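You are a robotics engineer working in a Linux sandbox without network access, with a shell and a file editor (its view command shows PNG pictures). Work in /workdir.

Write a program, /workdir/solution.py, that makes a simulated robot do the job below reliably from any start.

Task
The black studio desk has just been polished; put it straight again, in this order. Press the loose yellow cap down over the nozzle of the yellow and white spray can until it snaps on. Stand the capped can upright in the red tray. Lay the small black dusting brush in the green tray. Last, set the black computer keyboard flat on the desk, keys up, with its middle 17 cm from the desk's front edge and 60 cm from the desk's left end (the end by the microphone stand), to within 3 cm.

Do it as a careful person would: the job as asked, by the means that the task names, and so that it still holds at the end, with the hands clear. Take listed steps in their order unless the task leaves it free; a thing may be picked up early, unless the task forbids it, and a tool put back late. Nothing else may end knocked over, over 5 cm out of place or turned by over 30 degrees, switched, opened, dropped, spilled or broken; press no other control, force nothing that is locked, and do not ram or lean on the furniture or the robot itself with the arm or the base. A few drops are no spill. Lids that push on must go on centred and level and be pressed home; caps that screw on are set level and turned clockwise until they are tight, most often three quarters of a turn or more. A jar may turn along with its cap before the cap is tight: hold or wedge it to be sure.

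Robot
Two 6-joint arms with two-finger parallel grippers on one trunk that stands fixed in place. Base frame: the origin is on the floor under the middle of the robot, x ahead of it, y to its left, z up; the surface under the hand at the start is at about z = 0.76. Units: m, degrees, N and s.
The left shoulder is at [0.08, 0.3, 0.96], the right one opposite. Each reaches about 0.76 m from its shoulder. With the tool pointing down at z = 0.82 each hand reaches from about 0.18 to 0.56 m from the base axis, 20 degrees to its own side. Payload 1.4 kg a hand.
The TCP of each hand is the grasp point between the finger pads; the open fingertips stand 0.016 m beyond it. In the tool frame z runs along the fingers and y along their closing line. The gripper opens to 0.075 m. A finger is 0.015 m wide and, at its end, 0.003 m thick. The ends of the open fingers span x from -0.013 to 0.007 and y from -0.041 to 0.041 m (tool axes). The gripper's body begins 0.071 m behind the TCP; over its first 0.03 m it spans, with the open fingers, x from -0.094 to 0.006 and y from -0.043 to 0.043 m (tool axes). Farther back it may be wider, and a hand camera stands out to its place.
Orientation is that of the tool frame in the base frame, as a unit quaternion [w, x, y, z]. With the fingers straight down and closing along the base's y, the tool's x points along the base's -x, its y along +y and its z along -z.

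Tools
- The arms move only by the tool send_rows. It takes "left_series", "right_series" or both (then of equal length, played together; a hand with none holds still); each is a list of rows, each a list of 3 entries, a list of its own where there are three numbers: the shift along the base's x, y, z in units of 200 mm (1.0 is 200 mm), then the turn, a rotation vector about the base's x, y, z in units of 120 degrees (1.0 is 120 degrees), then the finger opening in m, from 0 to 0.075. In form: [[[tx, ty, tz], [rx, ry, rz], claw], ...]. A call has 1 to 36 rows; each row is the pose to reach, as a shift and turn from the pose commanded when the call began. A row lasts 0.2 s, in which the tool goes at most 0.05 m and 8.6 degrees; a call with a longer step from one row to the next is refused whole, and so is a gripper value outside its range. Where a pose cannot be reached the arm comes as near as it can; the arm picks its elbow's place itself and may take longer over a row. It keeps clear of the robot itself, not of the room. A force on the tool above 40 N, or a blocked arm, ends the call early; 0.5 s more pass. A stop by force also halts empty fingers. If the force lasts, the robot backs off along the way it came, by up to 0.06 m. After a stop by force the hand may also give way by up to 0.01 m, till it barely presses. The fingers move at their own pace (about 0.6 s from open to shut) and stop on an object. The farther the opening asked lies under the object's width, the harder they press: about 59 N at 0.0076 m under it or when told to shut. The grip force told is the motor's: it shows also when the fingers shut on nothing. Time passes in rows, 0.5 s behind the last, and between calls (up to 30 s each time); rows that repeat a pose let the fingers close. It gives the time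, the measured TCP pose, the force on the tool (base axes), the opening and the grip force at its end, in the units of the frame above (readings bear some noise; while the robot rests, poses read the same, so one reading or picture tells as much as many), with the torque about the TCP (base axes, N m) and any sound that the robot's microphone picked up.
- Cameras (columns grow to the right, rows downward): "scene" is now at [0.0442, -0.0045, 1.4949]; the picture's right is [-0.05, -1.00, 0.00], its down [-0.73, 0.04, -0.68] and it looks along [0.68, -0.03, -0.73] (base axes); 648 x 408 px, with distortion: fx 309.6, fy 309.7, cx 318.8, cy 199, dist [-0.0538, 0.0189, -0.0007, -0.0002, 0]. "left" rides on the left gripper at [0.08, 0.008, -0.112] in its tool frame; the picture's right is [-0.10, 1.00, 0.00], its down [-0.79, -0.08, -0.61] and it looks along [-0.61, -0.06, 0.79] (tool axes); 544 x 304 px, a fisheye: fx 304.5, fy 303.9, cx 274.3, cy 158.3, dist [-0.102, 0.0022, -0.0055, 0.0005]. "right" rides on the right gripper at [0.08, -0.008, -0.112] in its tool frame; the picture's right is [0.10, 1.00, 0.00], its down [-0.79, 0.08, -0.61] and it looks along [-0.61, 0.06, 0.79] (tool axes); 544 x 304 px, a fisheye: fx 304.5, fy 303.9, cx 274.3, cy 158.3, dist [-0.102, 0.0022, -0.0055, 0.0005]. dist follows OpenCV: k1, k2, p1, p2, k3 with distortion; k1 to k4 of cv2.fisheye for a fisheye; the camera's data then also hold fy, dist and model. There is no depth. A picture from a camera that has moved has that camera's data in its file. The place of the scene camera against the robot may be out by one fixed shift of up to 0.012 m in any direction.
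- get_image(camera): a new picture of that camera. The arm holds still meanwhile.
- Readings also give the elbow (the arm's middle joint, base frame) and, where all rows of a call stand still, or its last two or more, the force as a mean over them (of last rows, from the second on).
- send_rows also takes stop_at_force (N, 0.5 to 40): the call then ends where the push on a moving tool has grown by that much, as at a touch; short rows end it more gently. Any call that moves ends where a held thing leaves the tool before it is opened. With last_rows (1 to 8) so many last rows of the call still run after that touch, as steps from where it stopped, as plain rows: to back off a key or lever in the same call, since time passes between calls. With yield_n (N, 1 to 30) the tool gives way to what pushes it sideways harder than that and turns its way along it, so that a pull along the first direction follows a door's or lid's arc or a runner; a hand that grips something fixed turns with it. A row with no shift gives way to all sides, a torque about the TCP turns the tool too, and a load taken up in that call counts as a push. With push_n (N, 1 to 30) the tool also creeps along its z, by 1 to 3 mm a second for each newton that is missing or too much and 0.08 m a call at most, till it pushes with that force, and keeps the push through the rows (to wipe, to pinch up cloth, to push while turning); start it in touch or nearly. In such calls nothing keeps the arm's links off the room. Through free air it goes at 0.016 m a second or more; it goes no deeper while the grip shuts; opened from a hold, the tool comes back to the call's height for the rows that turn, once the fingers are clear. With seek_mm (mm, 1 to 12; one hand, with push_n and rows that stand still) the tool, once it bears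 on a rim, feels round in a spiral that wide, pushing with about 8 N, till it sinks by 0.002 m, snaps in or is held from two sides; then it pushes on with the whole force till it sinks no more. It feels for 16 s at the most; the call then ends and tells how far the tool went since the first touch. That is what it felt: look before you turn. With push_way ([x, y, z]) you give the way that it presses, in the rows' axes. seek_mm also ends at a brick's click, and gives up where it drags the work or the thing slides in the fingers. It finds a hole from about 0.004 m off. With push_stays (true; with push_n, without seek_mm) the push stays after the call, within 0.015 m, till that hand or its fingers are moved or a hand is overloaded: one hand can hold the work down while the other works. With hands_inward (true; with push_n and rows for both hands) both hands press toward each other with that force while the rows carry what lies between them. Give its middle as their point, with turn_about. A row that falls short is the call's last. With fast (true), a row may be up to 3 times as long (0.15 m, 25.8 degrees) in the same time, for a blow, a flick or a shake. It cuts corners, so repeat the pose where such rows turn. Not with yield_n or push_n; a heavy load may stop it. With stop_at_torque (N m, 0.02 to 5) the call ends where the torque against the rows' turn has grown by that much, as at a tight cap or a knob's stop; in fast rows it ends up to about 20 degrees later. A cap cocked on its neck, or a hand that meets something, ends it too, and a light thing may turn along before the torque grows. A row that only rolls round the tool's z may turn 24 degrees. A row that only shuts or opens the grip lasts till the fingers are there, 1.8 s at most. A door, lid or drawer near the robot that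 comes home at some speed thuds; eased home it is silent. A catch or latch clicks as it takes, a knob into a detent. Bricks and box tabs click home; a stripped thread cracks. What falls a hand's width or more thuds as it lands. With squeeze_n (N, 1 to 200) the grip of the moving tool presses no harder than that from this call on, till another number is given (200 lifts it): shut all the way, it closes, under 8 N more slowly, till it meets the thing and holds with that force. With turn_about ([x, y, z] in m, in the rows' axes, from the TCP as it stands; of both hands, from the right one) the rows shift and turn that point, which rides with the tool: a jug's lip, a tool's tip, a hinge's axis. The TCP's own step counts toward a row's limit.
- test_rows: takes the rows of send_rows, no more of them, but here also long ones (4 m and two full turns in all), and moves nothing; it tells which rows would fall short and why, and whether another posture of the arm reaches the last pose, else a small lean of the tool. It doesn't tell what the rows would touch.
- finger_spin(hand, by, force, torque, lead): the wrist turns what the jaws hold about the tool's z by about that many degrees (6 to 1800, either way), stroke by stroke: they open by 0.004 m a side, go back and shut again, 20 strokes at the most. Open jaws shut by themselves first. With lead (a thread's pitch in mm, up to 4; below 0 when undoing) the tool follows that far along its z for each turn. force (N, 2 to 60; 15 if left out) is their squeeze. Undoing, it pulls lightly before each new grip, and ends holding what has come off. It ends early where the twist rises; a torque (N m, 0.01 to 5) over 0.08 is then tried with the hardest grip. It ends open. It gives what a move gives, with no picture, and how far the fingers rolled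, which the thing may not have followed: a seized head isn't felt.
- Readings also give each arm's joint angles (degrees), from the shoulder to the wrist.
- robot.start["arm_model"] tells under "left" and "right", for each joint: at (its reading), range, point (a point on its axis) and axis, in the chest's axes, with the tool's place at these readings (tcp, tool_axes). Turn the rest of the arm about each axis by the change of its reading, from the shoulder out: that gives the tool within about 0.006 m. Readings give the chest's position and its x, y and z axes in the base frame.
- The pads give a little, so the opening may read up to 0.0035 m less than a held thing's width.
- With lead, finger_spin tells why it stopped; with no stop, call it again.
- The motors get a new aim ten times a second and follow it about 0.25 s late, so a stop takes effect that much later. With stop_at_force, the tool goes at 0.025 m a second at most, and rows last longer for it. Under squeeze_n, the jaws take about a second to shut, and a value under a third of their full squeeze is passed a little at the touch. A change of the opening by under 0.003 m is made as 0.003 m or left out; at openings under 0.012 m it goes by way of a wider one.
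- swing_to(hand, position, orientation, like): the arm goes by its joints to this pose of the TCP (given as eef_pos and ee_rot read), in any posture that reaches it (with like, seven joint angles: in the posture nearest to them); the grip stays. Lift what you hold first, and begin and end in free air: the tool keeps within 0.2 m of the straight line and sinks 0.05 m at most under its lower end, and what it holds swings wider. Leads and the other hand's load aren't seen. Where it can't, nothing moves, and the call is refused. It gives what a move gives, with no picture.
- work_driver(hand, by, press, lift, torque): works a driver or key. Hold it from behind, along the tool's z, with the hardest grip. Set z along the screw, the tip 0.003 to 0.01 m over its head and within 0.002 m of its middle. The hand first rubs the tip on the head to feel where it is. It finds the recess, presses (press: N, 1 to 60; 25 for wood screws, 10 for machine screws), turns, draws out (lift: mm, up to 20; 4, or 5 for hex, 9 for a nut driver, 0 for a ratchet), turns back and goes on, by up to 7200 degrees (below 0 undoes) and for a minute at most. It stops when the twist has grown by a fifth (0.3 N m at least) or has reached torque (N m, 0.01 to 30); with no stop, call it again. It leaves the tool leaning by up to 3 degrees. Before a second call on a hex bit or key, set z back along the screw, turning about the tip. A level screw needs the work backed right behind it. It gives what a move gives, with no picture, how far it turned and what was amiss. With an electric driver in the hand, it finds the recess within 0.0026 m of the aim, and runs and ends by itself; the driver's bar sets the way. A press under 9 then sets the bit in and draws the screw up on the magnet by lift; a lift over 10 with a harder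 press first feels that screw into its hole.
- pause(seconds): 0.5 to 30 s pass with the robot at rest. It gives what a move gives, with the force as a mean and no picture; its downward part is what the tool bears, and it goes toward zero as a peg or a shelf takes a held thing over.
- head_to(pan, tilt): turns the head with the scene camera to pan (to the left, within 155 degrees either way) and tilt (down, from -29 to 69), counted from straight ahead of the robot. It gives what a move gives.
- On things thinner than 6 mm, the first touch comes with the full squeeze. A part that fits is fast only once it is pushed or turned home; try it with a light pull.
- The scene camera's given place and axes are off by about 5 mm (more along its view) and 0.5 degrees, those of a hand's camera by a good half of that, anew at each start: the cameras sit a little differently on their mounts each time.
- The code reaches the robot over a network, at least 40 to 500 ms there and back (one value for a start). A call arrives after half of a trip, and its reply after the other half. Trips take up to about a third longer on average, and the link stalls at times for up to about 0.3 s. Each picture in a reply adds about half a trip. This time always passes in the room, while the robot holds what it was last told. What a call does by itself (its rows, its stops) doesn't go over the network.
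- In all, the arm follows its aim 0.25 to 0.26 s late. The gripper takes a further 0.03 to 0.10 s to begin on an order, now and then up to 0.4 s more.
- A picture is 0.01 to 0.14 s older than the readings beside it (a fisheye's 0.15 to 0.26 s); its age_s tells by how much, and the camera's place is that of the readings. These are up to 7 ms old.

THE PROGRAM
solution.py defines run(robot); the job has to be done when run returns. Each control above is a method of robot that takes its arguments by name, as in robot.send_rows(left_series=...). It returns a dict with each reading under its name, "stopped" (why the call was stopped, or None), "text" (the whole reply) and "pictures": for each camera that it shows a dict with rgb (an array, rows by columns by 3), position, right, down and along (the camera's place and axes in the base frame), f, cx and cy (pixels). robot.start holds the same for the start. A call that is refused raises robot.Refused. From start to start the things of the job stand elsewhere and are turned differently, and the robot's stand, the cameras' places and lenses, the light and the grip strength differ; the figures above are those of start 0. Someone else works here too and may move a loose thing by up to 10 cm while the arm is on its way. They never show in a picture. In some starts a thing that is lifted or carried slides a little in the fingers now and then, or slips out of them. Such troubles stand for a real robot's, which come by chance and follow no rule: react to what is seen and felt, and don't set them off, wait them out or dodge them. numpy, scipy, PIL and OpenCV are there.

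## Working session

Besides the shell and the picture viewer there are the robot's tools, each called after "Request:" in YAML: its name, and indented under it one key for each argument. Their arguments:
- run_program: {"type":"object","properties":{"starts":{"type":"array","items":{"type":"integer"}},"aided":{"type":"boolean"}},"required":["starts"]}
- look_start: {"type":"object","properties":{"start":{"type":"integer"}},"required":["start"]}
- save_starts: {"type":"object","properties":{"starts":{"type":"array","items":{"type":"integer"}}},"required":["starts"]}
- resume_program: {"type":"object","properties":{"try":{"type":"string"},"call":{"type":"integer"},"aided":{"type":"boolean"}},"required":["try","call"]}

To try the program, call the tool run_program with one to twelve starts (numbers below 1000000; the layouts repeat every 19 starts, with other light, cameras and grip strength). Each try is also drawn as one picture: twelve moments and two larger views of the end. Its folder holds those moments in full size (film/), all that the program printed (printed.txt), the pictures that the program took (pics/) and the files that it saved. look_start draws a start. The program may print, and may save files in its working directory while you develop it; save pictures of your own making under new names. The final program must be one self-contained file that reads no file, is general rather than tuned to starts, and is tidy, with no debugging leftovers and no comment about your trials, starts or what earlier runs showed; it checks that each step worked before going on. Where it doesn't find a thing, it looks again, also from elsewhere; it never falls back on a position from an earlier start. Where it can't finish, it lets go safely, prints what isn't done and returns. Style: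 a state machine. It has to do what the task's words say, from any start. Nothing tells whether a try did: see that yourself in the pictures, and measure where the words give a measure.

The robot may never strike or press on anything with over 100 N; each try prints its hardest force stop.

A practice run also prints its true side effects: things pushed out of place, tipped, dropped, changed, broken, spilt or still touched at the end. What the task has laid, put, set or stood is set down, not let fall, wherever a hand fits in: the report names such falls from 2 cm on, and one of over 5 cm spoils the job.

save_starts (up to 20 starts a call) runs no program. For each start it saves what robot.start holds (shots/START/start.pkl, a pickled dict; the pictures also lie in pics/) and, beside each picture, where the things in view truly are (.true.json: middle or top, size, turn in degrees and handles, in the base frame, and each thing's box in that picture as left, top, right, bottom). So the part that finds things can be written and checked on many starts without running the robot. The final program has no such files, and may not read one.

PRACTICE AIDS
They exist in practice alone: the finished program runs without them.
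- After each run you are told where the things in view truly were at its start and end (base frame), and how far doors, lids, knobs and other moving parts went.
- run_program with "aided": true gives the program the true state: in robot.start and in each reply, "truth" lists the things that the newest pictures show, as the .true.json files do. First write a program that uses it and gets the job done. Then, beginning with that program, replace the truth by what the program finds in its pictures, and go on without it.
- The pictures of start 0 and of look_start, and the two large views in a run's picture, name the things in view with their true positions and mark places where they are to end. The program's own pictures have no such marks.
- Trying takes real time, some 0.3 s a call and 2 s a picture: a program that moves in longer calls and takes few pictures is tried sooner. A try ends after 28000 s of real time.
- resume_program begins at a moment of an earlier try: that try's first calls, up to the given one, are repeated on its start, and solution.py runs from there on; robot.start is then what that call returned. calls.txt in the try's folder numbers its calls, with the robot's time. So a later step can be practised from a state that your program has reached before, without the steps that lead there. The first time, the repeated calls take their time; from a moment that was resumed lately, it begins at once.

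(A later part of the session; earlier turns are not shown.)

```bash
cd /workdir/dev; cat p8_job.py
```

```text
# ---------------------------------------------------------------- the job

KEYBOARD_GOAL = np.array([0.17, -0.60, 0.0])  # in the desk's frame
KEYBOARD_WITHIN = 0.018
TOWARD_TRAYS, TOWARD_CORNER = (-10, 55), (38, 52)  # the head's pan and tilt
CAP_SQUEEZE, BRUSH_SQUEEZE = 25, 25  # N
MOST_PRESS, MOST_PUSH = 32, 20  # N
CAN_WEIGHT = 2.0  # N, roughly
SHAPES = {"can": Can(), "capped can": CappedCan(), "cap": Cap(), "brush": Brush(), "keyboard": Keyboard(),
          "red tray": Tray(0.092, 0.072, "red"), "green tray": Tray(0.112, 0.072, "green"), "desk": Desk()}

Stroke = collections.namedtuple("Stroke", "start way length slope")


class Hold:
    """What the right hand holds: its pose in the tool's frame, its width, and where it stood before."""

    def __init__(self, name, pose, width, taken_from):
        self.name, self.pose, self.width, self.taken_from = name, pose, width, taken_from
        self.setbacks = 0


class Job:
    """A state machine: each state is a method that does one step, checks it and names the next.
    A step that fails leads by way of `back_off` to `survey`, which sees what is left to do."""

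    def __init__(self, robot):
        self.link = Link(robot)
        self.right, self.left = Arm(self.link, "right"), Arm(self.link, "left")
        self.head = Head(self.link, (self.right, self.left))
        self.room = Room()
        self.hold = None
        self.visits = collections.Counter()
        self.undone = ["cap not pressed on", "can not in the red tray", "brush not in the green tray",
                       "keyboard not in its place"]

    def run(self):
        state = "clear_view"
        while state != "end":
            self.visits[state] += 1
            if self.visits[state] > {"survey": 30, "back_off": 16}.get(state, 8):
                state = "give_up"
            try:
                state = getattr(self, state)()
            except Trouble as trouble:
                print(f"{state}: {trouble}")
                state = "end" if state == "give_up" else "back_off"
        print("Not done: " + "; ".join(self.undone) if self.undone else "The desk is put straight.")

    # ------------------------------------------------------------ looking

    @property
    def held(self):
        return self.hold.name if self.hold else None

    def look(self):
        """Updates the room, the right hand's error and the pose of what it holds from new pictures."""
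        arm, room = self.right, self.room
        scene, hand = views = self.head.view(TOWARD_TRAYS), arm.view()
        if self.held == "cap":
            room["cap"].shape = Cap(arm.width - 0.0003)
        if self.hold:
            room[self.held].pose = hand.pose @ self.hold.pose
        if not arm.usual_error:
            room.line_up(hand)
        room.refine(views, room.small, self.held, loose=0.0015 if arm.usual_error else 0.02)
        if arm.usual_error or sum(room[name].in_sight(hand) * room[name].support(hand) for name in room.small) > 0.4:
            arm.learn(hand)
            self.head.learn(scene)
        if self.hold and room.shows(self.held, views):
            self.hold.pose = hand.pose.inv() @ room[self.held].pose
        return views

    def see(self, *names):
        """Makes sure that these things, and what is held, are in place, and that no other has gone."""
        if self.hold and not self.holds():
            raise Trouble(f"the {self.held} has slipped out")
        views = self.look()
        for name in self.room.small:
            if self.room.lacks(name, views) or (name in (self.held, *names) and not self.room.shows(name, views)):
                raise Trouble(f"the {name} is not where it should be")

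    def find_desk(self):
        """Finds the desk's corner and the keyboard, and measures them in one picture."""
        room = self.room
        for direction in (TOWARD_CORNER, (48, 48), (28, 55)):
            view = self.head.view(direction)
            if not room.find("desk", SHAPES["desk"], [view], (0.32, 0.85), (0.17, 0.22), 4.0):
                continue
            found = room.find("keyboard", SHAPES["keyboard"], [view], room["desk"].pose.apply([0.17, -0.55, 0]),
                              (0.18, 0.3), 50.0)
            room.refine([view], ["desk", "keyboard"][:1 + found], loose=0.02)
            self.head.learn(view)
            if found:
                return

    def find_things(self, views):
        """Searches for the small things that are not yet known; returns whether all are."""
        room = self.room
        area = room["desk"].pose.apply([0.18, -1.03, 0]), (0.165, 0.32)
        if "can" not in room:
            room.find("can", SHAPES["capped can"], views, *area)
            if "can" not in room or self.cap_likeness(views) < 0.8:
                room.find("can", SHAPES["can"], views, *area)
        wanted = ["red tray", "green tray", "brush"]
        for name in wanted if self.cap_is_on() else ["cap"] + wanted:
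            if name not in room:
                room.find(name, SHAPES[name], views, *area)
        return all(name in room for name in wanted + ["can"]) and ("cap" in room or self.cap_is_on())

    def cap_likeness(self, views):
        top = self.room["can"].pose.p + Can.seat * UP
        return max(search(view, SHAPES["cap"], view.free, top, 0.009, []).merit for view in views)

    def cap_is_on(self):
        return "can" in self.room and isinstance(self.room["can"].shape, CappedCan)

    def spare_in(self, tray, name):
        """How far a thing keeps inside a tray's walls; negative if it is not inside."""
        if tray not in self.room or name not in self.room:
            return -1.0
        tray, thing = self.room[tray], self.room[name]
        solid = thing.shape.solid
        return tray.shape.spare(tray.pose.local(thing.pose.apply(solid[solid[:, 2] < 0.01])))

    def keyboard_off(self):
        """The way from the keyboard's middle to its place."""
        return (self.room["desk"].pose.apply(KEYBOARD_GOAL) - self.room["keyboard"].pose.p) * [1, 1, 0]

    # ------------------------------------------------------------ planning and moving

    def clearance(self, arm, pose, ignore=(), opening=None):
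        """How far the hand, and what it holds, keep from other things at this pose."""
        points = hand_skin(max(arm.claw, round(arm.width, 2)) if opening is None else opening)
        if self.hold and arm is self.right:
            points, ignore = np.vstack([points, self.hold.pose.apply(self.room[self.held].shape.skin)]), (self.held, *ignore)
        points = pose.apply(points)
        return min(self.room.clearance(points, ignore), points[:, 2].min() - DESK_Z + 0.01)

    def route(self, arm, goal, high=False, margin=0.02):
        """A way from the hand's aim to the goal that keeps clear of everything, or None."""
        start, level_only = arm.aim, self.held and arm is self.right
        ends = [(pose.p, self.clearance(arm, pose)) for pose in (start, goal)]
        higher = max(start.p[2], goal.p[2])
        ways = [(0, 0), (higher, 0), (higher, 0.08), (0.9, 0), (0.9, 0.1), (1.01, 0), (1.03, 0.1), (1.05, 0.3)]
        for z, drawn_in in ways[5:] if high else ways:
            a, b = (arm.raised(pose, z, drawn_in) if z else pose for pose in (start, goal))
            across = line(a, b, 0.03) if level_only else arm.sweep(a, b)
            if across is None:
                continue
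            path = [pose for leg, far in ((line(start, a, 0.03), a is not start), (across, True), (line(b, goal, 0.03), b is not goal))
                    if far for pose in leg]
            if all(self.clearance(arm, pose) > min(margin, *(c + 0.2 * np.linalg.norm(pose.p - p) for p, c in ends)) - 0.002
                   and arm.slack(pose) > 0 for pose in path):
                return path
        return None

    def go_to_best(self, arm, options, what, high=False):
        """Options are (cost, poses). Travels to the first pose of the cheapest one that can be
        reached and followed, and returns that option."""
        for option in sorted(options, key=lambda option: option[0])[:12]:
            path = self.route(arm, option[1][0], high)
            if path and arm.can_follow(path + option[1][1:]):
                arm.follow(path)
                return option
        raise Trouble(f"no clear way to {what}")

    def park(self, arm):
        """Takes a hand over everything to its own side, out of the scene camera's way."""
        if arm is self.left:
            goals = [arm.polar(90, 0.26, 1.0)]
        elif self.hold:
            z = DESK_Z + 0.27 - self.room[self.held].shape.height
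            goals = [self.carrying(arm.polar(bearing, radius, z).p, bearing)
                     for radius in (0.3, 0.36, 0.42) for bearing in (-30, -45, -60)]
        else:
            goals = [arm.polar(-30, 0.3, 1.0)]
        if min(np.linalg.norm(goal.p - arm.pose.p) for goal in goals) > 0.03:
            self.go_to_best(arm, [(0, [goal]) for goal in goals if arm.slack(goal) > 2], "the side", high=True)

    def carrying(self, p, yaw):
        """The tool's pose that puts the held thing, level, at this place."""
        return Pose(p, about_z(yaw)) @ self.hold.pose.inv()

    def close_on(self, name, squeeze, width):
        """Shuts the right hand on a thing, which then lies midway between the fingers."""
        arm = self.right
        arm.grip(0.0, 7, squeeze_n=squeeze)
        if abs(arm.width - width) > 0.007:
            raise Trouble(f"the fingers did not shut on the {name}")
        thing, tool = self.room[name], arm.pose
        place = Pose(thing.pose.p, about_z(heading(np.cross(tool.R[:, 1], UP))))
        self.hold = Hold(name, tool.inv() @ place, arm.width, place)
        self.hold.pose.p[1] -= self.hold.pose.apply((thing.shape.height - 0.015) * UP)[1]

    def holds(self):
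        return self.hold is not None and abs(self.right.width - self.hold.width) < 0.008

    def set_down(self, place):
        """Lowers the held thing till the place bears it; returns how far above the place it stays."""
        arm, goal = self.right, self.carrying(place.p, place.yaw)
        arm.move(goal.shifted(0.002 * UP), 0.006, free=False)
        arm.move(goal.shifted(-0.002 * UP), 0.004, force=-3 * UP, free=False)
        return arm.pose.p[2] - goal.p[2]

    def release(self, opening=OPEN):
        """Opens the right hand and draws it off along its fingers."""
        arm = self.right
        if self.hold:
            rest = arm.pose @ self.hold.pose
            self.room[self.held].pose, self.hold = Pose(rest.p, about_z(rest.yaw)), None
        arm.move(arm.pose, force=(0, 0, 0), free=False)
        arm.grip(opening, 4)
        away = arm.aim @ Pose([0, 0, -0.06])
        arm.move(away if arm.slack(away) > 0 else arm.raised(arm.aim, arm.aim.p[2] + 0.05), 0.015)

    # ------------------------------------------------------------ states

    def clear_view(self):
        for arm in (self.right, self.left):
            arm.move(arm.polar(0, 0.3, 0.96))
        return "survey"

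    def survey(self):
        """With the arms aside, finds everything afresh and picks the first step that is left."""
        room, arm = self.room, self.right
        self.park(self.right)
        self.park(self.left)
        room.things = {self.held: Thing(room[self.held].shape, arm.pose @ self.hold.pose)} if self.hold else {}
        self.find_desk()
        view = self.head.view(TOWARD_TRAYS)
        complete = self.find_things([view])
        room.refine([view], [name for name in room.small if name != self.held], loose=0.02)
        if self.hold:
            return {"cap": "bring_cap", "can": "stand_can", "brush": "lay_brush"}[self.held]
        for bearing in (28, 5, 48):
            if complete and arm.usual_error:
                break
            arm.grip(OPEN, 1)
            self.go_to_best(arm, [(0, [arm.polar(bearing, 0.28, 1.02, 12)])], "a look at the desk")
            complete = self.find_things(self.look())
        self.link.heard_snap = self.link.heard_snap and (self.cap_is_on() or "can" not in room)
        steps = [("take_cap", "cap not pressed on", self.link.heard_snap),
                 ("take_can", "can not in the red tray", self.spare_in("red tray", "can") > -0.004),
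                 ("take_brush", "brush not in the green tray", self.spare_in("green tray", "brush") > -0.005),
                 ("shift_keyboard", "keyboard not in its place",
                  "keyboard" in room and np.linalg.norm(self.keyboard_off()) < KEYBOARD_WITHIN)]
        self.undone = [text for _, text, done in steps if not done]
        return next((state for state, _, done in steps if not done), "finish")

    def round_grasps(self, name):
        """Ways to take the cap, on the desk or on the can, that also reach where it has to go."""
        arm, thing = self.right, self.room[name]
        point = thing.pose.p + (thing.shape.high[2] - 0.022) * UP
        later = [self.room["red tray"].pose.p + 0.25 * UP, self.room["can"].pose.p + 0.245 * UP]
        options = []
        for pitch in (20, 25, 30, 35, 40, 45, 50):
            slack = min(arm.slack(Pose(p, tool_axes(arm.bearing(p), pitch))) for p in later)
            for off in range(-70, 71, 10) if slack > 2 else ():
                grasp = Pose(point, tool_axes(arm.bearing(point) + off, pitch))
                poses = [grasp @ Pose([0, 0, -back]) for back in (0.065, 0.03, 0.0)] + [grasp.shifted(0.05 * UP)]
                room = min(self.clearance(arm, pose, (name,), OPEN) for pose in poses)
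                if room > 0.004 and min(arm.slack(pose) for pose in poses[::2]) > 4:
                    options.append((pitch + 0.15 * abs(off) + 2 * max(8 - slack, 0) + 1500 * max(0.025 - room, 0), poses))
        return options

    def approach(self, name, poses):
        """From the first of the poses, brings the open hand to the third, following the thing as
        the hand's camera shows it. Returns False if it is not about where it was planned for."""
        arm, planned = self.right, self.room[name].pose
        for pose in poses[1:3]:
            self.see(name)
            now = self.room[name].pose
            turned = 0.0 if self.room[name].shape.is_round else wrap(now.yaw - planned.yaw, 180)
            if np.linalg.norm(now.p - planned.p) > 0.015 or abs(turned) > 10:
                return False
            goal = Pose(now.p, about_z(turned)) @ pose.shifted(-planned.p)
            aside = goal @ Pose([0, 0, goal.local(arm.aim.p)[2]])
            if np.linalg.norm(aside.p - arm.pose.p) > 0.004:
                arm.move(aside)
            arm.settle(goal, 0.0025, 0.012)
        self.see(name)
        return np.linalg.norm(self.room[name].pose.p - now.p) < 0.006

    def take_round(self, name):
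        arm = self.right
        arm.claw = OPEN
        _, poses = self.go_to_best(arm, self.round_grasps(name), f"the {name}")
        if not self.approach(name, poses):
            arm.move(poses[0])
            return False
        self.close_on(name, CAP_SQUEEZE, 2 * Cap.radius)
        return True

    def take_cap(self):
        room, on_can = self.room, self.cap_is_on()
        if on_can:
            place = room["can"].pose
            room.things.update(can=Thing(SHAPES["can"], place), cap=Thing(SHAPES["cap"], place.shifted(Can.seat * UP)))
        if not self.take_round("cap"):
            return "survey"
        if on_can:
            return "seat_cap"
        self.right.move(self.right.aim.shifted(0.045 * UP), 0.015)
        self.see()
        return "bring_cap"

    def over_can(self, height, yaw):
        return self.carrying(self.room["can"].pose.p + height * UP, yaw)

    def bring_cap(self):
        """Brings the cap over the can and down over its nozzle."""
        arm, room, hover = self.right, self.room, Can.height + 0.014
        planned, options = room["can"].pose.p, []
        for off in range(-30, 31, 10):
            yaw = arm.bearing(planned) + off
            poses = [self.over_can(height, yaw) for height in (hover, Can.seat)]
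            poses.insert(0, poses[0].shifted(-0.06 * level(yaw)))
            if min(arm.slack(pose) for pose in poses) > 0 and min(self.clearance(arm, pose, ("can",)) for pose in poses) > 0.008:
                options.append((abs(off), poses, yaw))
        *_, yaw = self.go_to_best(arm, options, "the can")
        self.see("can")
        arm.settle(self.over_can(hover, yaw), 0.003)
        self.see("can")
        arm.settle(self.over_can(Can.seat + 0.016, yaw), 0.002, 0.008)
        return "seat_cap"

    def seat_cap(self):
        """Sets the cap, centred and level, on the can's shoulder."""
        arm, room = self.right, self.room
        yaw = (arm.pose @ self.hold.pose).yaw
        for _ in range(4):
            self.see("can")
            miss = room["cap"].pose.p - room["can"].pose.p - Can.seat * UP
            if np.hypot(*miss[:2]) < 0.003 and miss[2] < 0.005 and room["cap"].pose.tilt < 4:
                return "press_cap"
            if np.hypot(*miss[:2]) > 0.012:
                raise Trouble("the can is not under the cap")
            if miss[2] < 0.01:
                arm.move(arm.pose.shifted(0.012 * UP), 0.006, force=(0, 0, 0))
                self.see("can")
            arm.settle(self.over_can(Can.seat + 0.01, yaw), 0.0012)
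            arm.move(self.over_can(Can.seat, yaw), 0.005, force=-2 * UP, free=False)
        raise Trouble("the cap does not sit squarely on the can")

    def press_cap(self):
        """Presses straight down, harder step by step, till the cap is heard to snap."""
        arm, room = self.right, self.room
        rest, drift = Pose(arm.pose.p, arm.aim.R), arm.drift
        with contextlib.suppress(Trouble):
            for force in range(4, MOST_PRESS + 1, 2):
                arm.move(rest, force=-force * UP, free=False)
                if self.link.heard_snap or np.hypot(*arm.missed[:2]) > 0.008 or arm.missed[2] > 0.012:
                    break
                arm.bear_on(-UP)
            pressed, leaning = arm.force, arm.drift - drift
            for share in (0.6, 0.3, 0.0):
                arm.drift = drift + share * leaning
                arm.move(rest.shifted(-0.002 * UP), force=share * pressed, free=False)
        arm.drift = drift
        if not self.link.heard_snap:
            self.release()
            return "survey"
        self.see("can")
        place = Pose(room["can"].pose.p, about_z(room.things.pop("cap").pose.yaw))
        room.things["can"] = Thing(SHAPES["capped can"], place)
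        self.hold = Hold("can", arm.pose.inv() @ place, arm.width, place)
        return "lift_can"

    def take_can(self):
        return "lift_can" if self.take_round("can") else "survey"

    def lift_can(self):
        """Lifts the can by its cap, which proves the cap fast."""
        arm, place = self.right, self.hold.taken_from
        arm.settle(self.carrying(place.p + 0.014 * UP, place.yaw), 0.004, 0.004, force=CAN_WEIGHT * UP)
        self.see()
        if self.room["can"].pose.p[2] < DESK_Z + 0.005:
            self.link.heard_snap = False
            self.set_down(place.shifted(self.room["can"].pose.p - place.p))
            self.release()
            return "survey"
        arm.move(self.carrying(place.p + 0.045 * UP, place.yaw), 0.012)
        return "stand_can"

    def stand_can(self):
        bearing = self.right.bearing(self.room["red tray"].pose.p)
        return self.put_in("red tray", [bearing + off for off in (15, 25, 5, 35, -5, -15)], OPEN)

    def put_in(self, tray, yaws, opening):
        """Carries the held thing over a tray, centres it there by sight, and sets it down."""
        arm, room, name = self.right, self.room, self.held
        planned, options = room[tray].pose, []
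        for cost, yaw in enumerate(yaws):
            poses = [self.carrying(planned.p + height * UP, yaw) for height in (0.045, Tray.floor)]
            if min(arm.slack(pose) for pose in poses) > 0 and min(self.clearance(arm, pose, (tray,)) for pose in poses) > 0.004:
                options.append((cost, poses, yaw - planned.yaw))
        *_, turned = self.go_to_best(arm, options, f"the {tray}")

        def place(height):
            return Pose(room[tray].pose.p + height * UP, about_z(planned.yaw + wrap(room[tray].pose.yaw - planned.yaw, 180) + turned))

        for _ in range(4):
            self.see(tray)
            goal = place(Tray.height + 0.009)
            if np.hypot(*(room[name].pose.p - goal.p)[:2]) < 0.002 and room[name].pose.tilt < 3:
                break
            arm.settle(self.carrying(goal.p, goal.yaw), 0.002)
        goal = place(0.014)
        arm.settle(self.carrying(goal.p, goal.yaw), 0.0025, 0.008)
        if self.set_down(place(Tray.floor)) > 0.007:
            raise Trouble(f"the {name} does not go down into the {tray}")
        self.release(opening)
        return "survey"

    def brush_grasps(self):
        arm, brush, tray = self.right, self.room["brush"].pose, self.room["green tray"].pose
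        options = []
        for pitch in (0, 10, 20, 30, 40):
            if arm.slack(Pose(tray.p + 0.08 * UP, tool_axes(wrap(tray.yaw, 180), pitch))) < 3:
                continue
            for yaw, roll, along in itertools.product((brush.yaw, brush.yaw + 180), (0, -12, 12), (0, -0.015)):
                grasp = Pose(brush.p + (Brush.height - 0.007) * UP + along * level(yaw),
                             turn(np.radians(roll) * level(yaw)) @ tool_axes(yaw, pitch))
                poses = [grasp @ Pose(back) for back in ([0.025, 0, -0.055], [0, 0, -0.03], [0, 0, 0])] + [grasp.shifted(0.05 * UP)]
                room = min(self.clearance(arm, pose, ("brush",), 0.055) for pose in poses)
                if room > 0.004 and min(arm.slack(pose) for pose in poses[::2]) > 4:
                    options.append((0.4 * abs(pitch - 10) + abs(roll) - 400 * along + 1500 * max(0.022 - room, 0)
                                    + 0.05 * abs(wrap(yaw - arm.bearing(brush.p))), poses))
        return options

    def take_brush(self):
        arm = self.right
        arm.grip(0.055, 3)
        _, poses = self.go_to_best(arm, self.brush_grasps(), "the brush")
        if not self.approach("brush", poses):
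            arm.move(poses[0])
            return "survey"
        self.close_on("brush", BRUSH_SQUEEZE, Brush.width)
        arm.move(arm.aim.shifted(0.045 * UP), 0.015)
        self.see()
        return "lay_brush"

    def lay_brush(self):
        return self.put_in("green tray", [wrap(self.room["green tray"].pose.yaw, 180)], 0.045)

    def strokes(self, side, length):
        """Ways for the shut left fingertips to push the keyboard along `side` of its own frame."""
        arm, keyboard = self.left, self.room["keyboard"]
        way, across = keyboard.pose.R @ side, keyboard.pose.R @ np.cross(UP, side)
        half, breadth = abs(keyboard.shape.high @ side), abs(keyboard.shape.high @ np.cross(UP, side))
        askew = np.radians(wrap(keyboard.pose.yaw - self.room["desk"].pose.yaw, 180))
        points, options, aims = hand_skin(0.0), [], []
        for facing, back, lean in itertools.product(range(0, 360, 30), (25, 15, 6, -4, -14), range(-40, 41, 10)):
            axes = turn(np.radians(lean) * way) @ turn(-np.radians(back) * across) @ tool_axes(heading(way) + facing)
            ahead, height = points @ axes.T @ way, points @ axes[2]
            tip, ahead = height.min(), ahead
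            height = height - tip
            front = ahead[height < 0.004].max()
            overhang = np.degrees(np.arctan2(ahead - front, height)[(height > 0.004) & (height < 0.04)].max())
            if overhang < 22 and (points @ axes[2])[points[:, 2] < -0.06].min() - tip > 0.035:
                aims.append((max(overhang + 5, 0) + 0.1 * abs(lean) + 0.1 * abs(back), axes, front, tip, overhang))
        for offset in np.array([0, -0.15, 0.15, -0.35, 0.35, -0.65, 0.65]) * breadth:
            rate = -offset / (0.04 + half ** 2 + offset ** 2)
            run = length if abs(askew + rate * length) < 0.2 or not offset else max(np.sign(rate) * 0.2 - askew, 0, key=abs) / rate
            for cost, axes, front, tip, overhang in sorted(aims, key=lambda aim: aim[0]) if run > 0.3 * length else ():
                start = Pose(keyboard.pose.p - (half + front + 0.02) * way + offset * across + (0.004 - tip) * UP, axes)
                poses = [start.shifted(0.06 * UP), start, start.shifted((run + 0.045) * way)]
                if all(arm.slack(pose) > 4 for pose in poses) and min(self.clearance(arm, p, ("keyboard",), 0.0) for p in poses) > 0.008:
                    options.append((cost + 2 * abs(np.degrees(askew + rate * run)) + 20 * (1 - run / length), poses,
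                                    Stroke(start, way, run, 0.25 if overhang > 3 else 0.08)))
                    if sum(abs((option[2].start.p - start.p) @ across) < 0.004 for option in options) >= 3:
                        break
        return options

    def reach_keyboard(self, side, length):
        """Brings the left fingertips down beside the keyboard; returns the stroke, or None if
        the keyboard is no longer where it was."""
        arm, room = self.left, self.room
        planned = room["keyboard"].pose
        *_, stroke = self.go_to_best(arm, self.strokes(side, length), "the keyboard")
        arm.settle(stroke.start.shifted(0.045 * UP), 0.004)
        view = self.head.view(TOWARD_CORNER)
        room.find("keyboard", SHAPES["keyboard"], [view], planned.p, 0.12, 50.0)
        room.refine([view], ["keyboard"], loose=0.02)
        if np.linalg.norm(room["keyboard"].pose.apply(Keyboard.length / 2 * side) - planned.apply(Keyboard.length / 2 * side)) > 0.01:
            return None
        if room["desk"].pose.local(stroke.start.p)[0] > 0.02:
            arm.settle(stroke.start.shifted(0.008 * UP), 0.003, 0.012)
            arm.move(stroke.start.shifted(-0.016 * UP), 0.005, free=False)
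            too_high = arm.pose.p[2] - (stroke.start.p[2] - 0.004)
            if abs(too_high) > 0.01:
                raise Trouble("the fingertips did not come down on the desk")
            arm.error = arm.reading.inv() @ arm.pose.shifted(-too_high * UP)
            arm.aim = arm.pose
        return stroke

    def shift_keyboard(self):
        """One straight push, along the keyboard's length or across it."""
        arm = self.left
        off = self.keyboard_off() @ self.room["keyboard"].pose.R
        axis = 0 if abs(off[1]) < 0.011 or (off[0] < -0.011 and self.visits["shift_keyboard"] % 2) else 1
        side = np.sign(off[axis]) * np.eye(3)[axis]
        arm.grip(0.0, 3, squeeze_n=20)
        stroke = self.reach_keyboard(side, abs(off[axis]))
        if stroke is None:
            return "survey"
        arm.settle(stroke.start, 0.0015, 0.012)
        self.push(stroke)
        return "survey"

    def push(self, stroke):
        arm, (start, way, length, slope) = self.left, stroke
        pushing, drift = unit(way - slope * UP), arm.drift
        force, touched, gone = 0.0, None, 0.0
        try:
            for _ in range(45):
                gone = (arm.pose.p - start.p) @ way
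                left = length - (gone - touched) if touched is not None else 1.0
                if left < 0.004:
                    return
                if force > MOST_PUSH or arm.missed[2] < -0.0045 or (touched is None and gone > 0.045):
                    raise Trouble("the fingertips do not push the keyboard as they should")
                arm.move(start.shifted((gone + min(0.014, 0.004 + 0.6 * left)) * way), 0.007, force=force * pushing, free=False)
                force = max(force + 0.7 * arm.bear_on(pushing), 0.0)
                if touched is None and force > 2.2:
                    touched = (arm.pose.p - start.p) @ way
        finally:
            arm.drift, arm.force, arm.aim = drift, np.zeros(3), start.shifted(gone * way)
            back = arm.aim.shifted(-0.018 * way + 0.004 * UP)
            arm.follow(line(arm.aim, back, 0.012) + line(back, back.shifted(0.05 * UP)))

    def back_off(self):
        """Brings the right hand clear of what it was at, with what it still holds."""
        arm = self.right
        if self.held == "cap" and self.link.heard_snap:
            self.release()
        if self.holds():
            self.hold.setbacks += 1
            arm.move(arm.raised(arm.pose, min(arm.pose.p[2] + 0.04, 1.02)), 0.012)
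            return "put_back" if self.hold.setbacks > 3 else "survey"
        if self.hold or arm.claw < 0.04:
            self.room.things.pop(self.held, None)
            self.hold = None
            self.release()
        return "survey"

    def put_back(self):
        """Sets the held thing down on a free spot of the desk, to be taken anew."""
        arm, first, options = self.right, self.hold.taken_from, []
        for spot in self.room["desk"].pose.apply(lattice(np.arange(0.07, 0.25, 0.03), np.arange(-1.2, -0.8, 0.03), 0)):
            poses = [self.carrying(spot + height * UP, arm.bearing(spot)) for height in (0.045, 0.0)]
            if min(self.clearance(arm, pose, opening=OPEN) for pose in poses) > 0.009 and arm.slack(poses[1]) > 4:
                options.append((np.linalg.norm((spot - first.p)[:2]), poses, spot))
        *_, spot = self.go_to_best(arm, options, "a free spot")
        arm.settle(self.carrying(spot + 0.012 * UP, arm.bearing(spot)), 0.003, 0.012)
        self.set_down(Pose(spot, about_z(arm.bearing(spot))))
        self.release()
        return "survey"

    def finish(self):
        self.park(self.right)
        return "end"

    def give_up(self):
        if self.holds():
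            self.put_back()
        self.park(self.right)
        self.park(self.left)
        return "end"


def run(robot):
    Job(robot).run()
```

```bash
cd /workdir/dev; cat p1_geom.py p2_vision.py
```

```text
import collections
import contextlib
import functools
import itertools

import cv2
import numpy as np
from scipy.spatial.transform import Rotation

DESK_Z = 0.76
UP = np.array([0.0, 0.0, 1.0])


# ---------------------------------------------------------------- geometry

def unit(v):
    v = np.asarray(v, float)
    return v / (np.linalg.norm(v, axis=-1, keepdims=True) + 1e-12)


def turn(vector):
    """Rotation matrix of a rotation vector in radians."""
    return cv2.Rodrigues(np.asarray(vector, float))[0]


def turn_vector(matrix):
    return Rotation.from_matrix(matrix).as_rotvec()


def about_z(degrees):
    return turn(UP * np.radians(degrees))


def turn_onto(a, b):
    """Shortest rotation that takes direction a to direction b."""
    a, b = unit(a), unit(b)
    axis = np.cross(a, b)
    return turn(unit(axis) * np.arctan2(np.linalg.norm(axis), a @ b))


def wrap(degrees, period=360.0):
    return (degrees + period / 2) % period - period / 2


def heading(v):
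    return float(np.degrees(np.arctan2(v[1], v[0])))


def level(degrees):
    """Horizontal unit vector with this heading."""
    return about_z(degrees)[:, 0]


def tool_axes(yaw, pitch=0.0):
    """Fingers down, then swung up by pitch toward the heading yaw."""
    return about_z(yaw) @ turn([0.0, -np.radians(pitch), 0.0]) @ np.diag([-1.0, 1.0, -1.0])


class Pose:
    """A rigid placement: position p and axes R."""

    def __init__(self, p=(0, 0, 0), R=None):
        self.p = np.array(p, float)
        self.R = np.eye(3) if R is None else np.array(R, float)

    def __matmul__(self, other):
        return Pose(self.p + self.R @ other.p, self.R @ other.R)

    def inv(self):
        return Pose(-self.R.T @ self.p, self.R.T)

    def apply(self, points):
        return np.asarray(points, float) @ self.R.T + self.p

    def local(self, points):
        return (np.asarray(points, float) - self.p) @ self.R

    def shifted(self, by):
        return Pose(self.p + by, self.R)

    def nudged(self, delta):
        """Shifted by delta[:3] and turned by delta[3:] about its own origin, in base axes."""
        return Pose(self.p + delta[:3], turn(delta[3:]) @ self.R)

    def minus(self, other):
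        return np.r_[self.p - other.p, turn_vector(self.R @ other.R.T)]

    @property
    def yaw(self):
        return heading(self.R[:, 0])

    @property
    def tilt(self):
        return float(np.degrees(np.arccos(np.clip(self.R[2, 2], -1, 1))))


def on_desk(x, y, yaw=0.0):
    return Pose([x, y, DESK_Z], about_z(yaw))


def block(x, y, z):
    """Corners of the box with these coordinate ranges."""
    return np.array([[a, b, c] for a in x for b in y for c in z], float)


def skin(corners, spacing=0.012):
    """Points all over the faces of a solid with a box's eight corners."""
    corners = corners.reshape(2, 2, 2, 3)
    counts = [int(np.linalg.norm(np.diff(corners, axis=k), axis=-1).max() / spacing) + 2 for k in range(3)]
    a, b, c = [np.linspace([1, 0], [0, 1], n) for n in counts]
    outer = np.ones(counts, bool)
    outer[1:-1, 1:-1, 1:-1] = False
    return np.einsum("ia,jb,kc,abcd->ijkd", a, b, c, corners)[outer]


def lathe(profile, count=48):
    """Surface points of a solid of revolution, from (radius, height) pairs."""
    angle = np.linspace(0, 2 * np.pi, count, endpoint=False)
    return np.concatenate([np.c_[r * np.cos(angle), r * np.sin(angle), np.full(count, z)]
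                           for r, z in profile])


class Kinematics:
    """One arm's joints, from the model that the robot tells at its start."""

    def __init__(self, model, chest):
        keep = np.linalg.norm(model["axis"], axis=1) > 0.5
        self.keep = keep
        self.rest = np.array(model["at"])[keep]
        self.range = np.array(model["range"])[keep]
        self.points = np.array(model["point"])[keep] + chest
        self.axes = unit(np.array(model["axis"])[keep])
        self.tool = Pose(np.array(model["tcp"]) + chest,
                         Rotation.from_matrix(np.array(model["tool_axes"]).T).as_matrix())

    def forward(self, q):
        """The tool's pose, the joints' places and the Jacobian."""
        link, points, axes = Pose(), [], []
        for point, axis, angle in zip(self.points, self.axes, np.radians(q - self.rest)):
            points.append(link.apply(point))
            axes.append(link.R @ axis)
            R = turn(axis * angle)
            link = link @ Pose(point - R @ point, R)
        tool, points, axes = link @ self.tool, np.array(points), np.array(axes)
        return tool, points, np.vstack([np.cross(axes, tool.p - points).T, axes.T])

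    def inverse(self, goal, q=None):
        """Joint angles that reach the pose, or None."""
        q = self.rest.copy() if q is None else np.array(q, float)
        weight = np.array([1, 1, 1, 0.2, 0.2, 0.2])
        for _ in range(40):
            tool, _, jacobian = self.forward(q)
            error = goal.minus(tool) * weight
            if np.linalg.norm(error) < 5e-4:
                return q
            jacobian = jacobian * weight[:, None]
            step = np.degrees(np.linalg.solve(jacobian.T @ jacobian + 1e-4 * np.eye(6), jacobian.T @ error))
            q = np.clip(q + step * min(1.0, 25 / (np.abs(step).max() + 1e-9)), *self.range.T)
        return None

    def slack(self, goal):
        """Degrees that the tightest joint has left at the pose; negative if out of reach."""
        q = self.inverse(goal)
        if q is None:
            return -1.0
        return float(min((q - self.range[:, 0]).min(), (self.range[:, 1] - q).min(), (q[2] - 12) / 2))


# ---------------------------------------------------------------- pictures

class Movable:
    """Something whose pose a fit may change: near `prior`, within `spread` (m and radians)."""

    def __init__(self, pose, spread):
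        self.pose = self.prior = pose
        self.spread = np.array(spread, float)


def spread(xy, z, tilt, yaw):
    return np.r_[xy, xy, z, np.radians([tilt, tilt, yaw])]


FIXED = np.zeros(6)


def lens_pose(picture):
    axes = np.array([picture["right"], picture["down"], picture["along"]], float).T
    return Pose(picture["position"], Rotation.from_matrix(axes).as_matrix())


class View(Movable):
    """A picture. Its pose is that of the camera's carrier, on which the lens sits at `mount`;
    `told` is where the robot reads that carrier, and `free` is where the picture is of use."""

    def __init__(self, picture, mount=Pose()):
        self.mount = mount
        self.told = lens_pose(picture) @ mount.inv()
        super().__init__(self.told, FIXED)
        self.K = np.array([[picture["f"], 0, picture["cx"]],
                           [0, picture.get("fy", picture["f"]), picture["cy"]], [0, 0, 1.0]])
        self.dist = np.array(picture["dist"], float)
        self.fisheye = picture["model"] == "fisheye"
        self.rgb = np.asarray(picture["rgb"])[..., :3].astype(np.float32)
        self.free = np.zeros(self.rgb.shape[:2], np.float32)
        self.free[2:-2, 2:-2] = 1
        if self.fisheye:
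            v, u = np.indices(self.free.shape)
            self.free[np.hypot(u - picture["cx"], v - picture["cy"]) > 0.88 * picture["f"]] = 0
        self.layers = {}

    @property
    def lens(self):
        return self.pose @ self.mount

    def project(self, points):
        c, d = self.lens.local(points), self.dist
        if self.fisheye:
            r = np.hypot(c[..., 0], c[..., 1]) + 1e-12
            t = np.minimum(np.arctan2(r, c[..., 2]), 1.35)
            t2 = t * t
            k = t * (1 + t2 * (d[0] + t2 * (d[1] + t2 * (d[2] + t2 * d[3])))) / r
            x, y = c[..., 0] * k, c[..., 1] * k
        else:
            depth = np.maximum(c[..., 2], np.hypot(c[..., 0], c[..., 1]) / 1.9 + 1e-9)
            a, b = c[..., 0] / depth, c[..., 1] / depth
            r2 = a * a + b * b
            k = 1 + r2 * (d[0] + r2 * (d[1] + r2 * d[4]))
            x = a * k + 2 * d[2] * a * b + d[3] * (r2 + 2 * a * a)
            y = b * k + d[2] * (r2 + 2 * b * b) + 2 * d[3] * a * b
        return np.stack([self.K[0, 0] * x + self.K[0, 2], self.K[1, 1] * y + self.K[1, 2]], -1)

    def rays(self, pixels):
        pixels = np.asarray(pixels, float).reshape(-1, 1, 2)
        undistort = cv2.fisheye.undistortPoints if self.fisheye else cv2.undistortPoints
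        flat = undistort(pixels, self.K, self.dist).reshape(-1, 2)
        return unit(np.c_[flat, np.ones(len(flat))]) @ self.lens.R.T

    def at_height(self, pixels, z):
        rays, eye = self.rays(pixels), self.lens.p
        return eye + rays * ((z - eye[2]) / np.minimum(rays[:, 2], -1e-3))[:, None]

    def layer(self, name):
        """A one-channel picture in which things of one colour are bright."""
        if name not in self.layers:
            self.layers[name] = np.ascontiguousarray(LAYERS[name](*np.moveaxis(self.rgb, -1, 0)), np.float32)
        return self.layers[name]

    def paint_hull(self, mask, points, value, margin):
        """Fills the outline of a convex solid, widened by margin pixels."""
        ring = hull_points(points, self.lens.p)
        if ring is None:
            return
        ring = np.concatenate(np.linspace(ring, np.roll(ring, -1, 0), 6, axis=1))
        outline = [np.round(self.project(ring)).astype(np.int32)]
        cv2.fillPoly(mask, outline, value)
        if margin:
            cv2.polylines(mask, outline, True, value, 2 * margin)


def ratio(a, b):
    return 255 * a / (b + 25)


def shade(r, g, b):
    """Brightness on a scale on which equal contrasts are equal steps."""
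    return 60 * np.log(0.3 * r + 0.59 * g + 0.11 * b + 8)


def colourful(r, g, b):
    most = np.maximum(np.maximum(r, g), b)
    return ratio(most - np.minimum(np.minimum(r, g), b), most)


def busy(r, g, b):
    picture = shade(r, g, b)
    return cv2.GaussianBlur(np.abs(picture - cv2.GaussianBlur(picture, (0, 0), 1.5)), (0, 0), 2)


def rough(r, g, b):
    picture = cv2.GaussianBlur(shade(r, g, b), (0, 0), 0.8)
    return np.hypot(*np.gradient(picture))


def yellow(r, g, b):
    return np.maximum(np.minimum(r, 1.25 * g) * 0.3 + np.minimum(g, r) * 0.7 - b, 0)


LAYERS = {
    "shade": shade,
    "colourful": colourful,
    "busy": busy,
    "rough": rough,
    "plain": lambda r, g, b: shade(r, g, b) - 1.5 * np.maximum(colourful(r, g, b) - 60, 0),
    "white": lambda r, g, b: np.minimum(np.minimum(r, g), b),
    "pale": lambda r, g, b: np.minimum(r, g),
    "yellow": yellow,
    "tufts": lambda r, g, b: cv2.morphologyEx(yellow(r, g, b), cv2.MORPH_CLOSE, np.ones((1, 9))),
    "yellowish": lambda r, g, b: ratio(np.maximum(np.minimum(r, g) - b, 0), np.maximum(r, g)),
    "red": lambda r, g, b: ratio(np.maximum(r - np.maximum(g, b), 0), r + 25),
    "green": lambda r, g, b: ratio(np.maximum(g - 0.75 * r - 0.25 * b, 0), g + 25),
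}


def sample(image, pixels):
    """Bilinear values of an image at an array of pixel positions; 0 outside it."""
    flat = np.ascontiguousarray(pixels, np.float32).reshape(-1, 2)
    count = len(flat)
    flat = np.concatenate([flat, np.zeros((-count % 1024, 2), np.float32)]).reshape(-1, 1024, 2)
    values = cv2.remap(image, flat, None, cv2.INTER_LINEAR) if count else np.zeros((0, 1024) + image.shape[2:])
    return values.reshape((-1,) + image.shape[2:])[:count].reshape(pixels.shape[:-1] + image.shape[2:])


def hull_points(points, eye):
    """The points of a convex solid that form its outline as seen from eye, in order."""
    ahead = unit(points.mean(0) - eye)
    c = (points - eye) @ turn_onto(UP, ahead)
    if c[:, 2].min() < 1e-3:
        return None
    return points[cv2.convexHull((1000 * c[:, :2] / c[:, 2:]).astype(np.float32), returnPoints=False)[:, 0]]


# ---------------------------------------------------------------- edges and fitting

class Edge:
    """Points along an edge of a thing. In the named layer it is brighter, by `contrast` or more,
    on the side away from `outward`. It is not sought farther off than `reach`."""

    def __init__(self, points, tangents, outward, layer, contrast, weight=1.0, reach=0.06):
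        self.points = points
        self.tangents = np.broadcast_to(tangents, points.shape)
        self.outward = np.broadcast_to(outward, points.shape)
        self.layer, self.contrast, self.weight, self.reach = layer, contrast, weight, reach

    def only(self, keep):
        return Edge(self.points[keep], self.tangents[keep], self.outward[keep],
                    self.layer, self.contrast, self.weight, self.reach)

    def in_picture(self, view, pose):
        """The points in the base frame, their pixels and the outward normals there."""
        world = pose.apply(self.points)
        pixels = view.project(world)
        along = unit(view.project(world + 1e-4 * self.tangents @ pose.R.T) - pixels)
        normal = along[:, ::-1] * [1, -1]
        out = view.project(world + 1e-4 * self.outward @ pose.R.T) - pixels
        return world, pixels, normal * np.where((normal * out).sum(1) < 0, -1, 1)[:, None]


def line_edge(a, b, outward, *style, step=0.004, **more):
    a, b = np.array(a, float), np.array(b, float)
    count = max(2, int(np.linalg.norm(b - a) / step))
    return Edge(a + ((np.arange(count) + 0.5) / count)[:, None] * (b - a), unit(b - a), outward, *style, **more)


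def arc_edge(radius, z, eye, outward, *style, half=62, **more):
    """The part of a ring round the z axis that faces the eye."""
    angle = np.radians(heading(eye) + np.linspace(-half, half, 17))
    c, s = np.cos(angle), np.sin(angle)
    return Edge(np.c_[radius * c, radius * s, np.full_like(c, z)], np.c_[-s, c, 0 * c], outward, *style, **more)


def outline_edge(solid, eye, *style, count=80, **more):
    ring = hull_points(solid, eye)
    if ring is None:
        return Edge(np.zeros((0, 3)), UP, UP, *style, **more)
    ring = np.vstack([ring, ring[:1]])
    length = np.r_[0, np.cumsum(np.linalg.norm(np.diff(unit(ring - eye), axis=0), axis=1))]
    at = (np.arange(count) + 0.5) / count * length[-1]
    i = np.searchsorted(length, at) - 1
    part = (at - length[i]) / (length[i + 1] - length[i])
    points = ring[i] + part[:, None] * (ring[i + 1] - ring[i])
    return Edge(points, unit(ring[i + 1] - ring[i]), unit(points - solid.mean(0)), *style, **more)


class Thing(Movable):
    """A shape at a pose. After a fit, `seen` holds for each view the shares of its edges that
    were in sight and that lay on edges of the picture."""

    def __init__(self, shape, pose, spread=FIXED):
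        super().__init__(pose, spread)
        self.shape = shape
        self.seen = {}

    def support(self, view):
        return self.seen.get(view, (0.0, 0.0))[1]

    def in_sight(self, view):
        return self.seen.get(view, (0.0, 0.0))[0]


def sight_mask(view, thing, things):
    """Where in the picture neither the robot nor a nearer thing hides this thing."""
    mask, eye = view.free.copy(), view.lens.p
    for other in things:
        if other is not thing and thing.pose.p[2] < other.pose.p[2] + 0.1:
            above = other.pose.p[2] > thing.pose.p[2] + 0.01 or other.shape.height > 3 * thing.shape.height
            margin = other.shape.reach + thing.shape.reach if above else 0.0
            for part in other.shape.parts:
                part = other.pose.apply(part)
                if np.hypot(*(part.mean(0) - eye)[:2]) < np.hypot(*(thing.pose.p - eye)[:2]) + min(margin, 0.1):
                    view.paint_hull(mask, part, 0, 2)
    return mask


def match_edge(view, pose, edge, mask, reach):
    """Seeks each point's edge within reach pixels along its normal."""
    world, pixels, normal = edge.in_picture(view, pose)
    steps = np.arange(-reach - 1.5, reach + 1.75, 0.5)
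    line = pixels[:, None] + steps[None, :, None] * normal[:, None]
    values, clear = sample(view.layer(edge.layer), line), sample(mask, line) > 0.99
    fall = values[:, :-4] - values[:, 4:]
    clear = clear[:, :-4] & clear[:, 4:]
    peak = (fall[:, 1:-1] >= fall[:, :-2]) & (fall[:, 1:-1] > fall[:, 2:]) & clear[:, 1:-1]
    places = steps[3:-3]
    merit = peak * np.sqrt(np.maximum(fall[:, 1:-1], 0)) * np.exp(-0.5 * (places / (1.2 * reach)) ** 2)
    best, rows = merit.argmax(1), np.arange(len(world))
    before, top, after = fall[rows, best], fall[rows, best + 1], fall[rows, best + 2]
    offset = places[best] + 0.25 * (before - after) / np.minimum(before - 2 * top + after, -1e-6)
    visible = clear[:, clear.shape[1] // 2]
    found = visible & (merit[rows, best] > 0) & (top > edge.contrast)
    strength = np.clip(top / (2.5 * edge.contrast), 0, 1) * found
    return world, pixels, normal, np.where(found, offset, 0.0), strength, visible


def edge_equations(view, thing, things, reach):
    """How a thing's edges miss the picture's, and how that changes as the thing or the view moves.
    Edges are sought within reach m."""
    mask, found, total, in_sight, on_edge = sight_mask(view, thing, things), [], 1e-9, 0, 0
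    scale = view.K[0, 0] / np.linalg.norm(thing.pose.apply(thing.shape.high * UP) - view.lens.p)
    for edge in thing.shape.edges(thing.pose.local(view.lens.p)):
        if not len(edge.points):
            continue
        span = int(np.clip(round(min(reach, edge.reach) * scale), 2, 45))
        world, pixels, normal, offset, strength, visible = match_edge(view, thing.pose, edge, mask, span)
        total, in_sight = total + len(world), in_sight + visible.sum()
        on_edge += ((strength > 0) & (np.abs(offset) < max(1.25, 0.001 * scale))).sum()
        slope = ((view.project(world[:, None] + 1e-4 * np.eye(3)) - pixels[:, None]) * normal[:, None]).sum(2) / 1e-4
        found.append(np.c_[slope, np.cross(world - thing.pose.p, slope), -slope, np.cross(slope, world - view.pose.p),
                           offset, strength * edge.weight, np.full(len(world), span)])
    thing.seen[view] = (in_sight / total, on_edge / max(in_sight, 1))
    return np.concatenate(found or [np.zeros((0, 15))])


def fit(views, things, scenery=(), reaches=(0.016, 0.011, 0.007, 0.004, 0.002, 0.001, 0.001)):
    """Moves the free poses of views and things until the things' edges lie on the pictures'.
    The scenery only hides them."""
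    movers = list(views) + list(things)
    slot = {m: slice(6 * i, 6 * i + 6) for i, m in enumerate(movers)}
    spreads = np.concatenate([m.spread for m in movers])
    free = spreads > 0
    for reach in reaches:
        table = [np.zeros((0, len(spreads) + 3))]
        for view, thing in itertools.product(views, things):
            equations = edge_equations(view, thing, [*things, *scenery], reach)
            rows = np.zeros((len(equations), len(spreads) + 3))
            rows[:, slot[thing]], rows[:, slot[view]], rows[:, -3:] = np.split(equations, [6, 12], axis=1)
            table.append(rows)
        table = np.concatenate(table)
        rows, (offsets, weights, pixels) = table[:, :-3][:, free], table[:, -3:].T
        away = np.concatenate([m.pose.minus(m.prior) for m in movers])[free]
        stiffness, step = 1 / spreads[free] ** 2, np.zeros(free.sum())
        for width in (1.0, 0.5, 0.3, 0.25, 0.25):
            w = weights / (0.7 + 0.25 * pixels) ** 2 / (1 + ((offsets - rows @ step) / (width * pixels)) ** 2) ** 1.5
            step = np.linalg.solve(rows.T @ (rows * w[:, None]) + np.diag(stiffness),
                                   rows.T @ (w * offsets) - stiffness * away)
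        delta = np.zeros(len(spreads))
        delta[free] = step
        for m in movers:
            m.pose = m.pose.nudged(delta[slot[m]])
```

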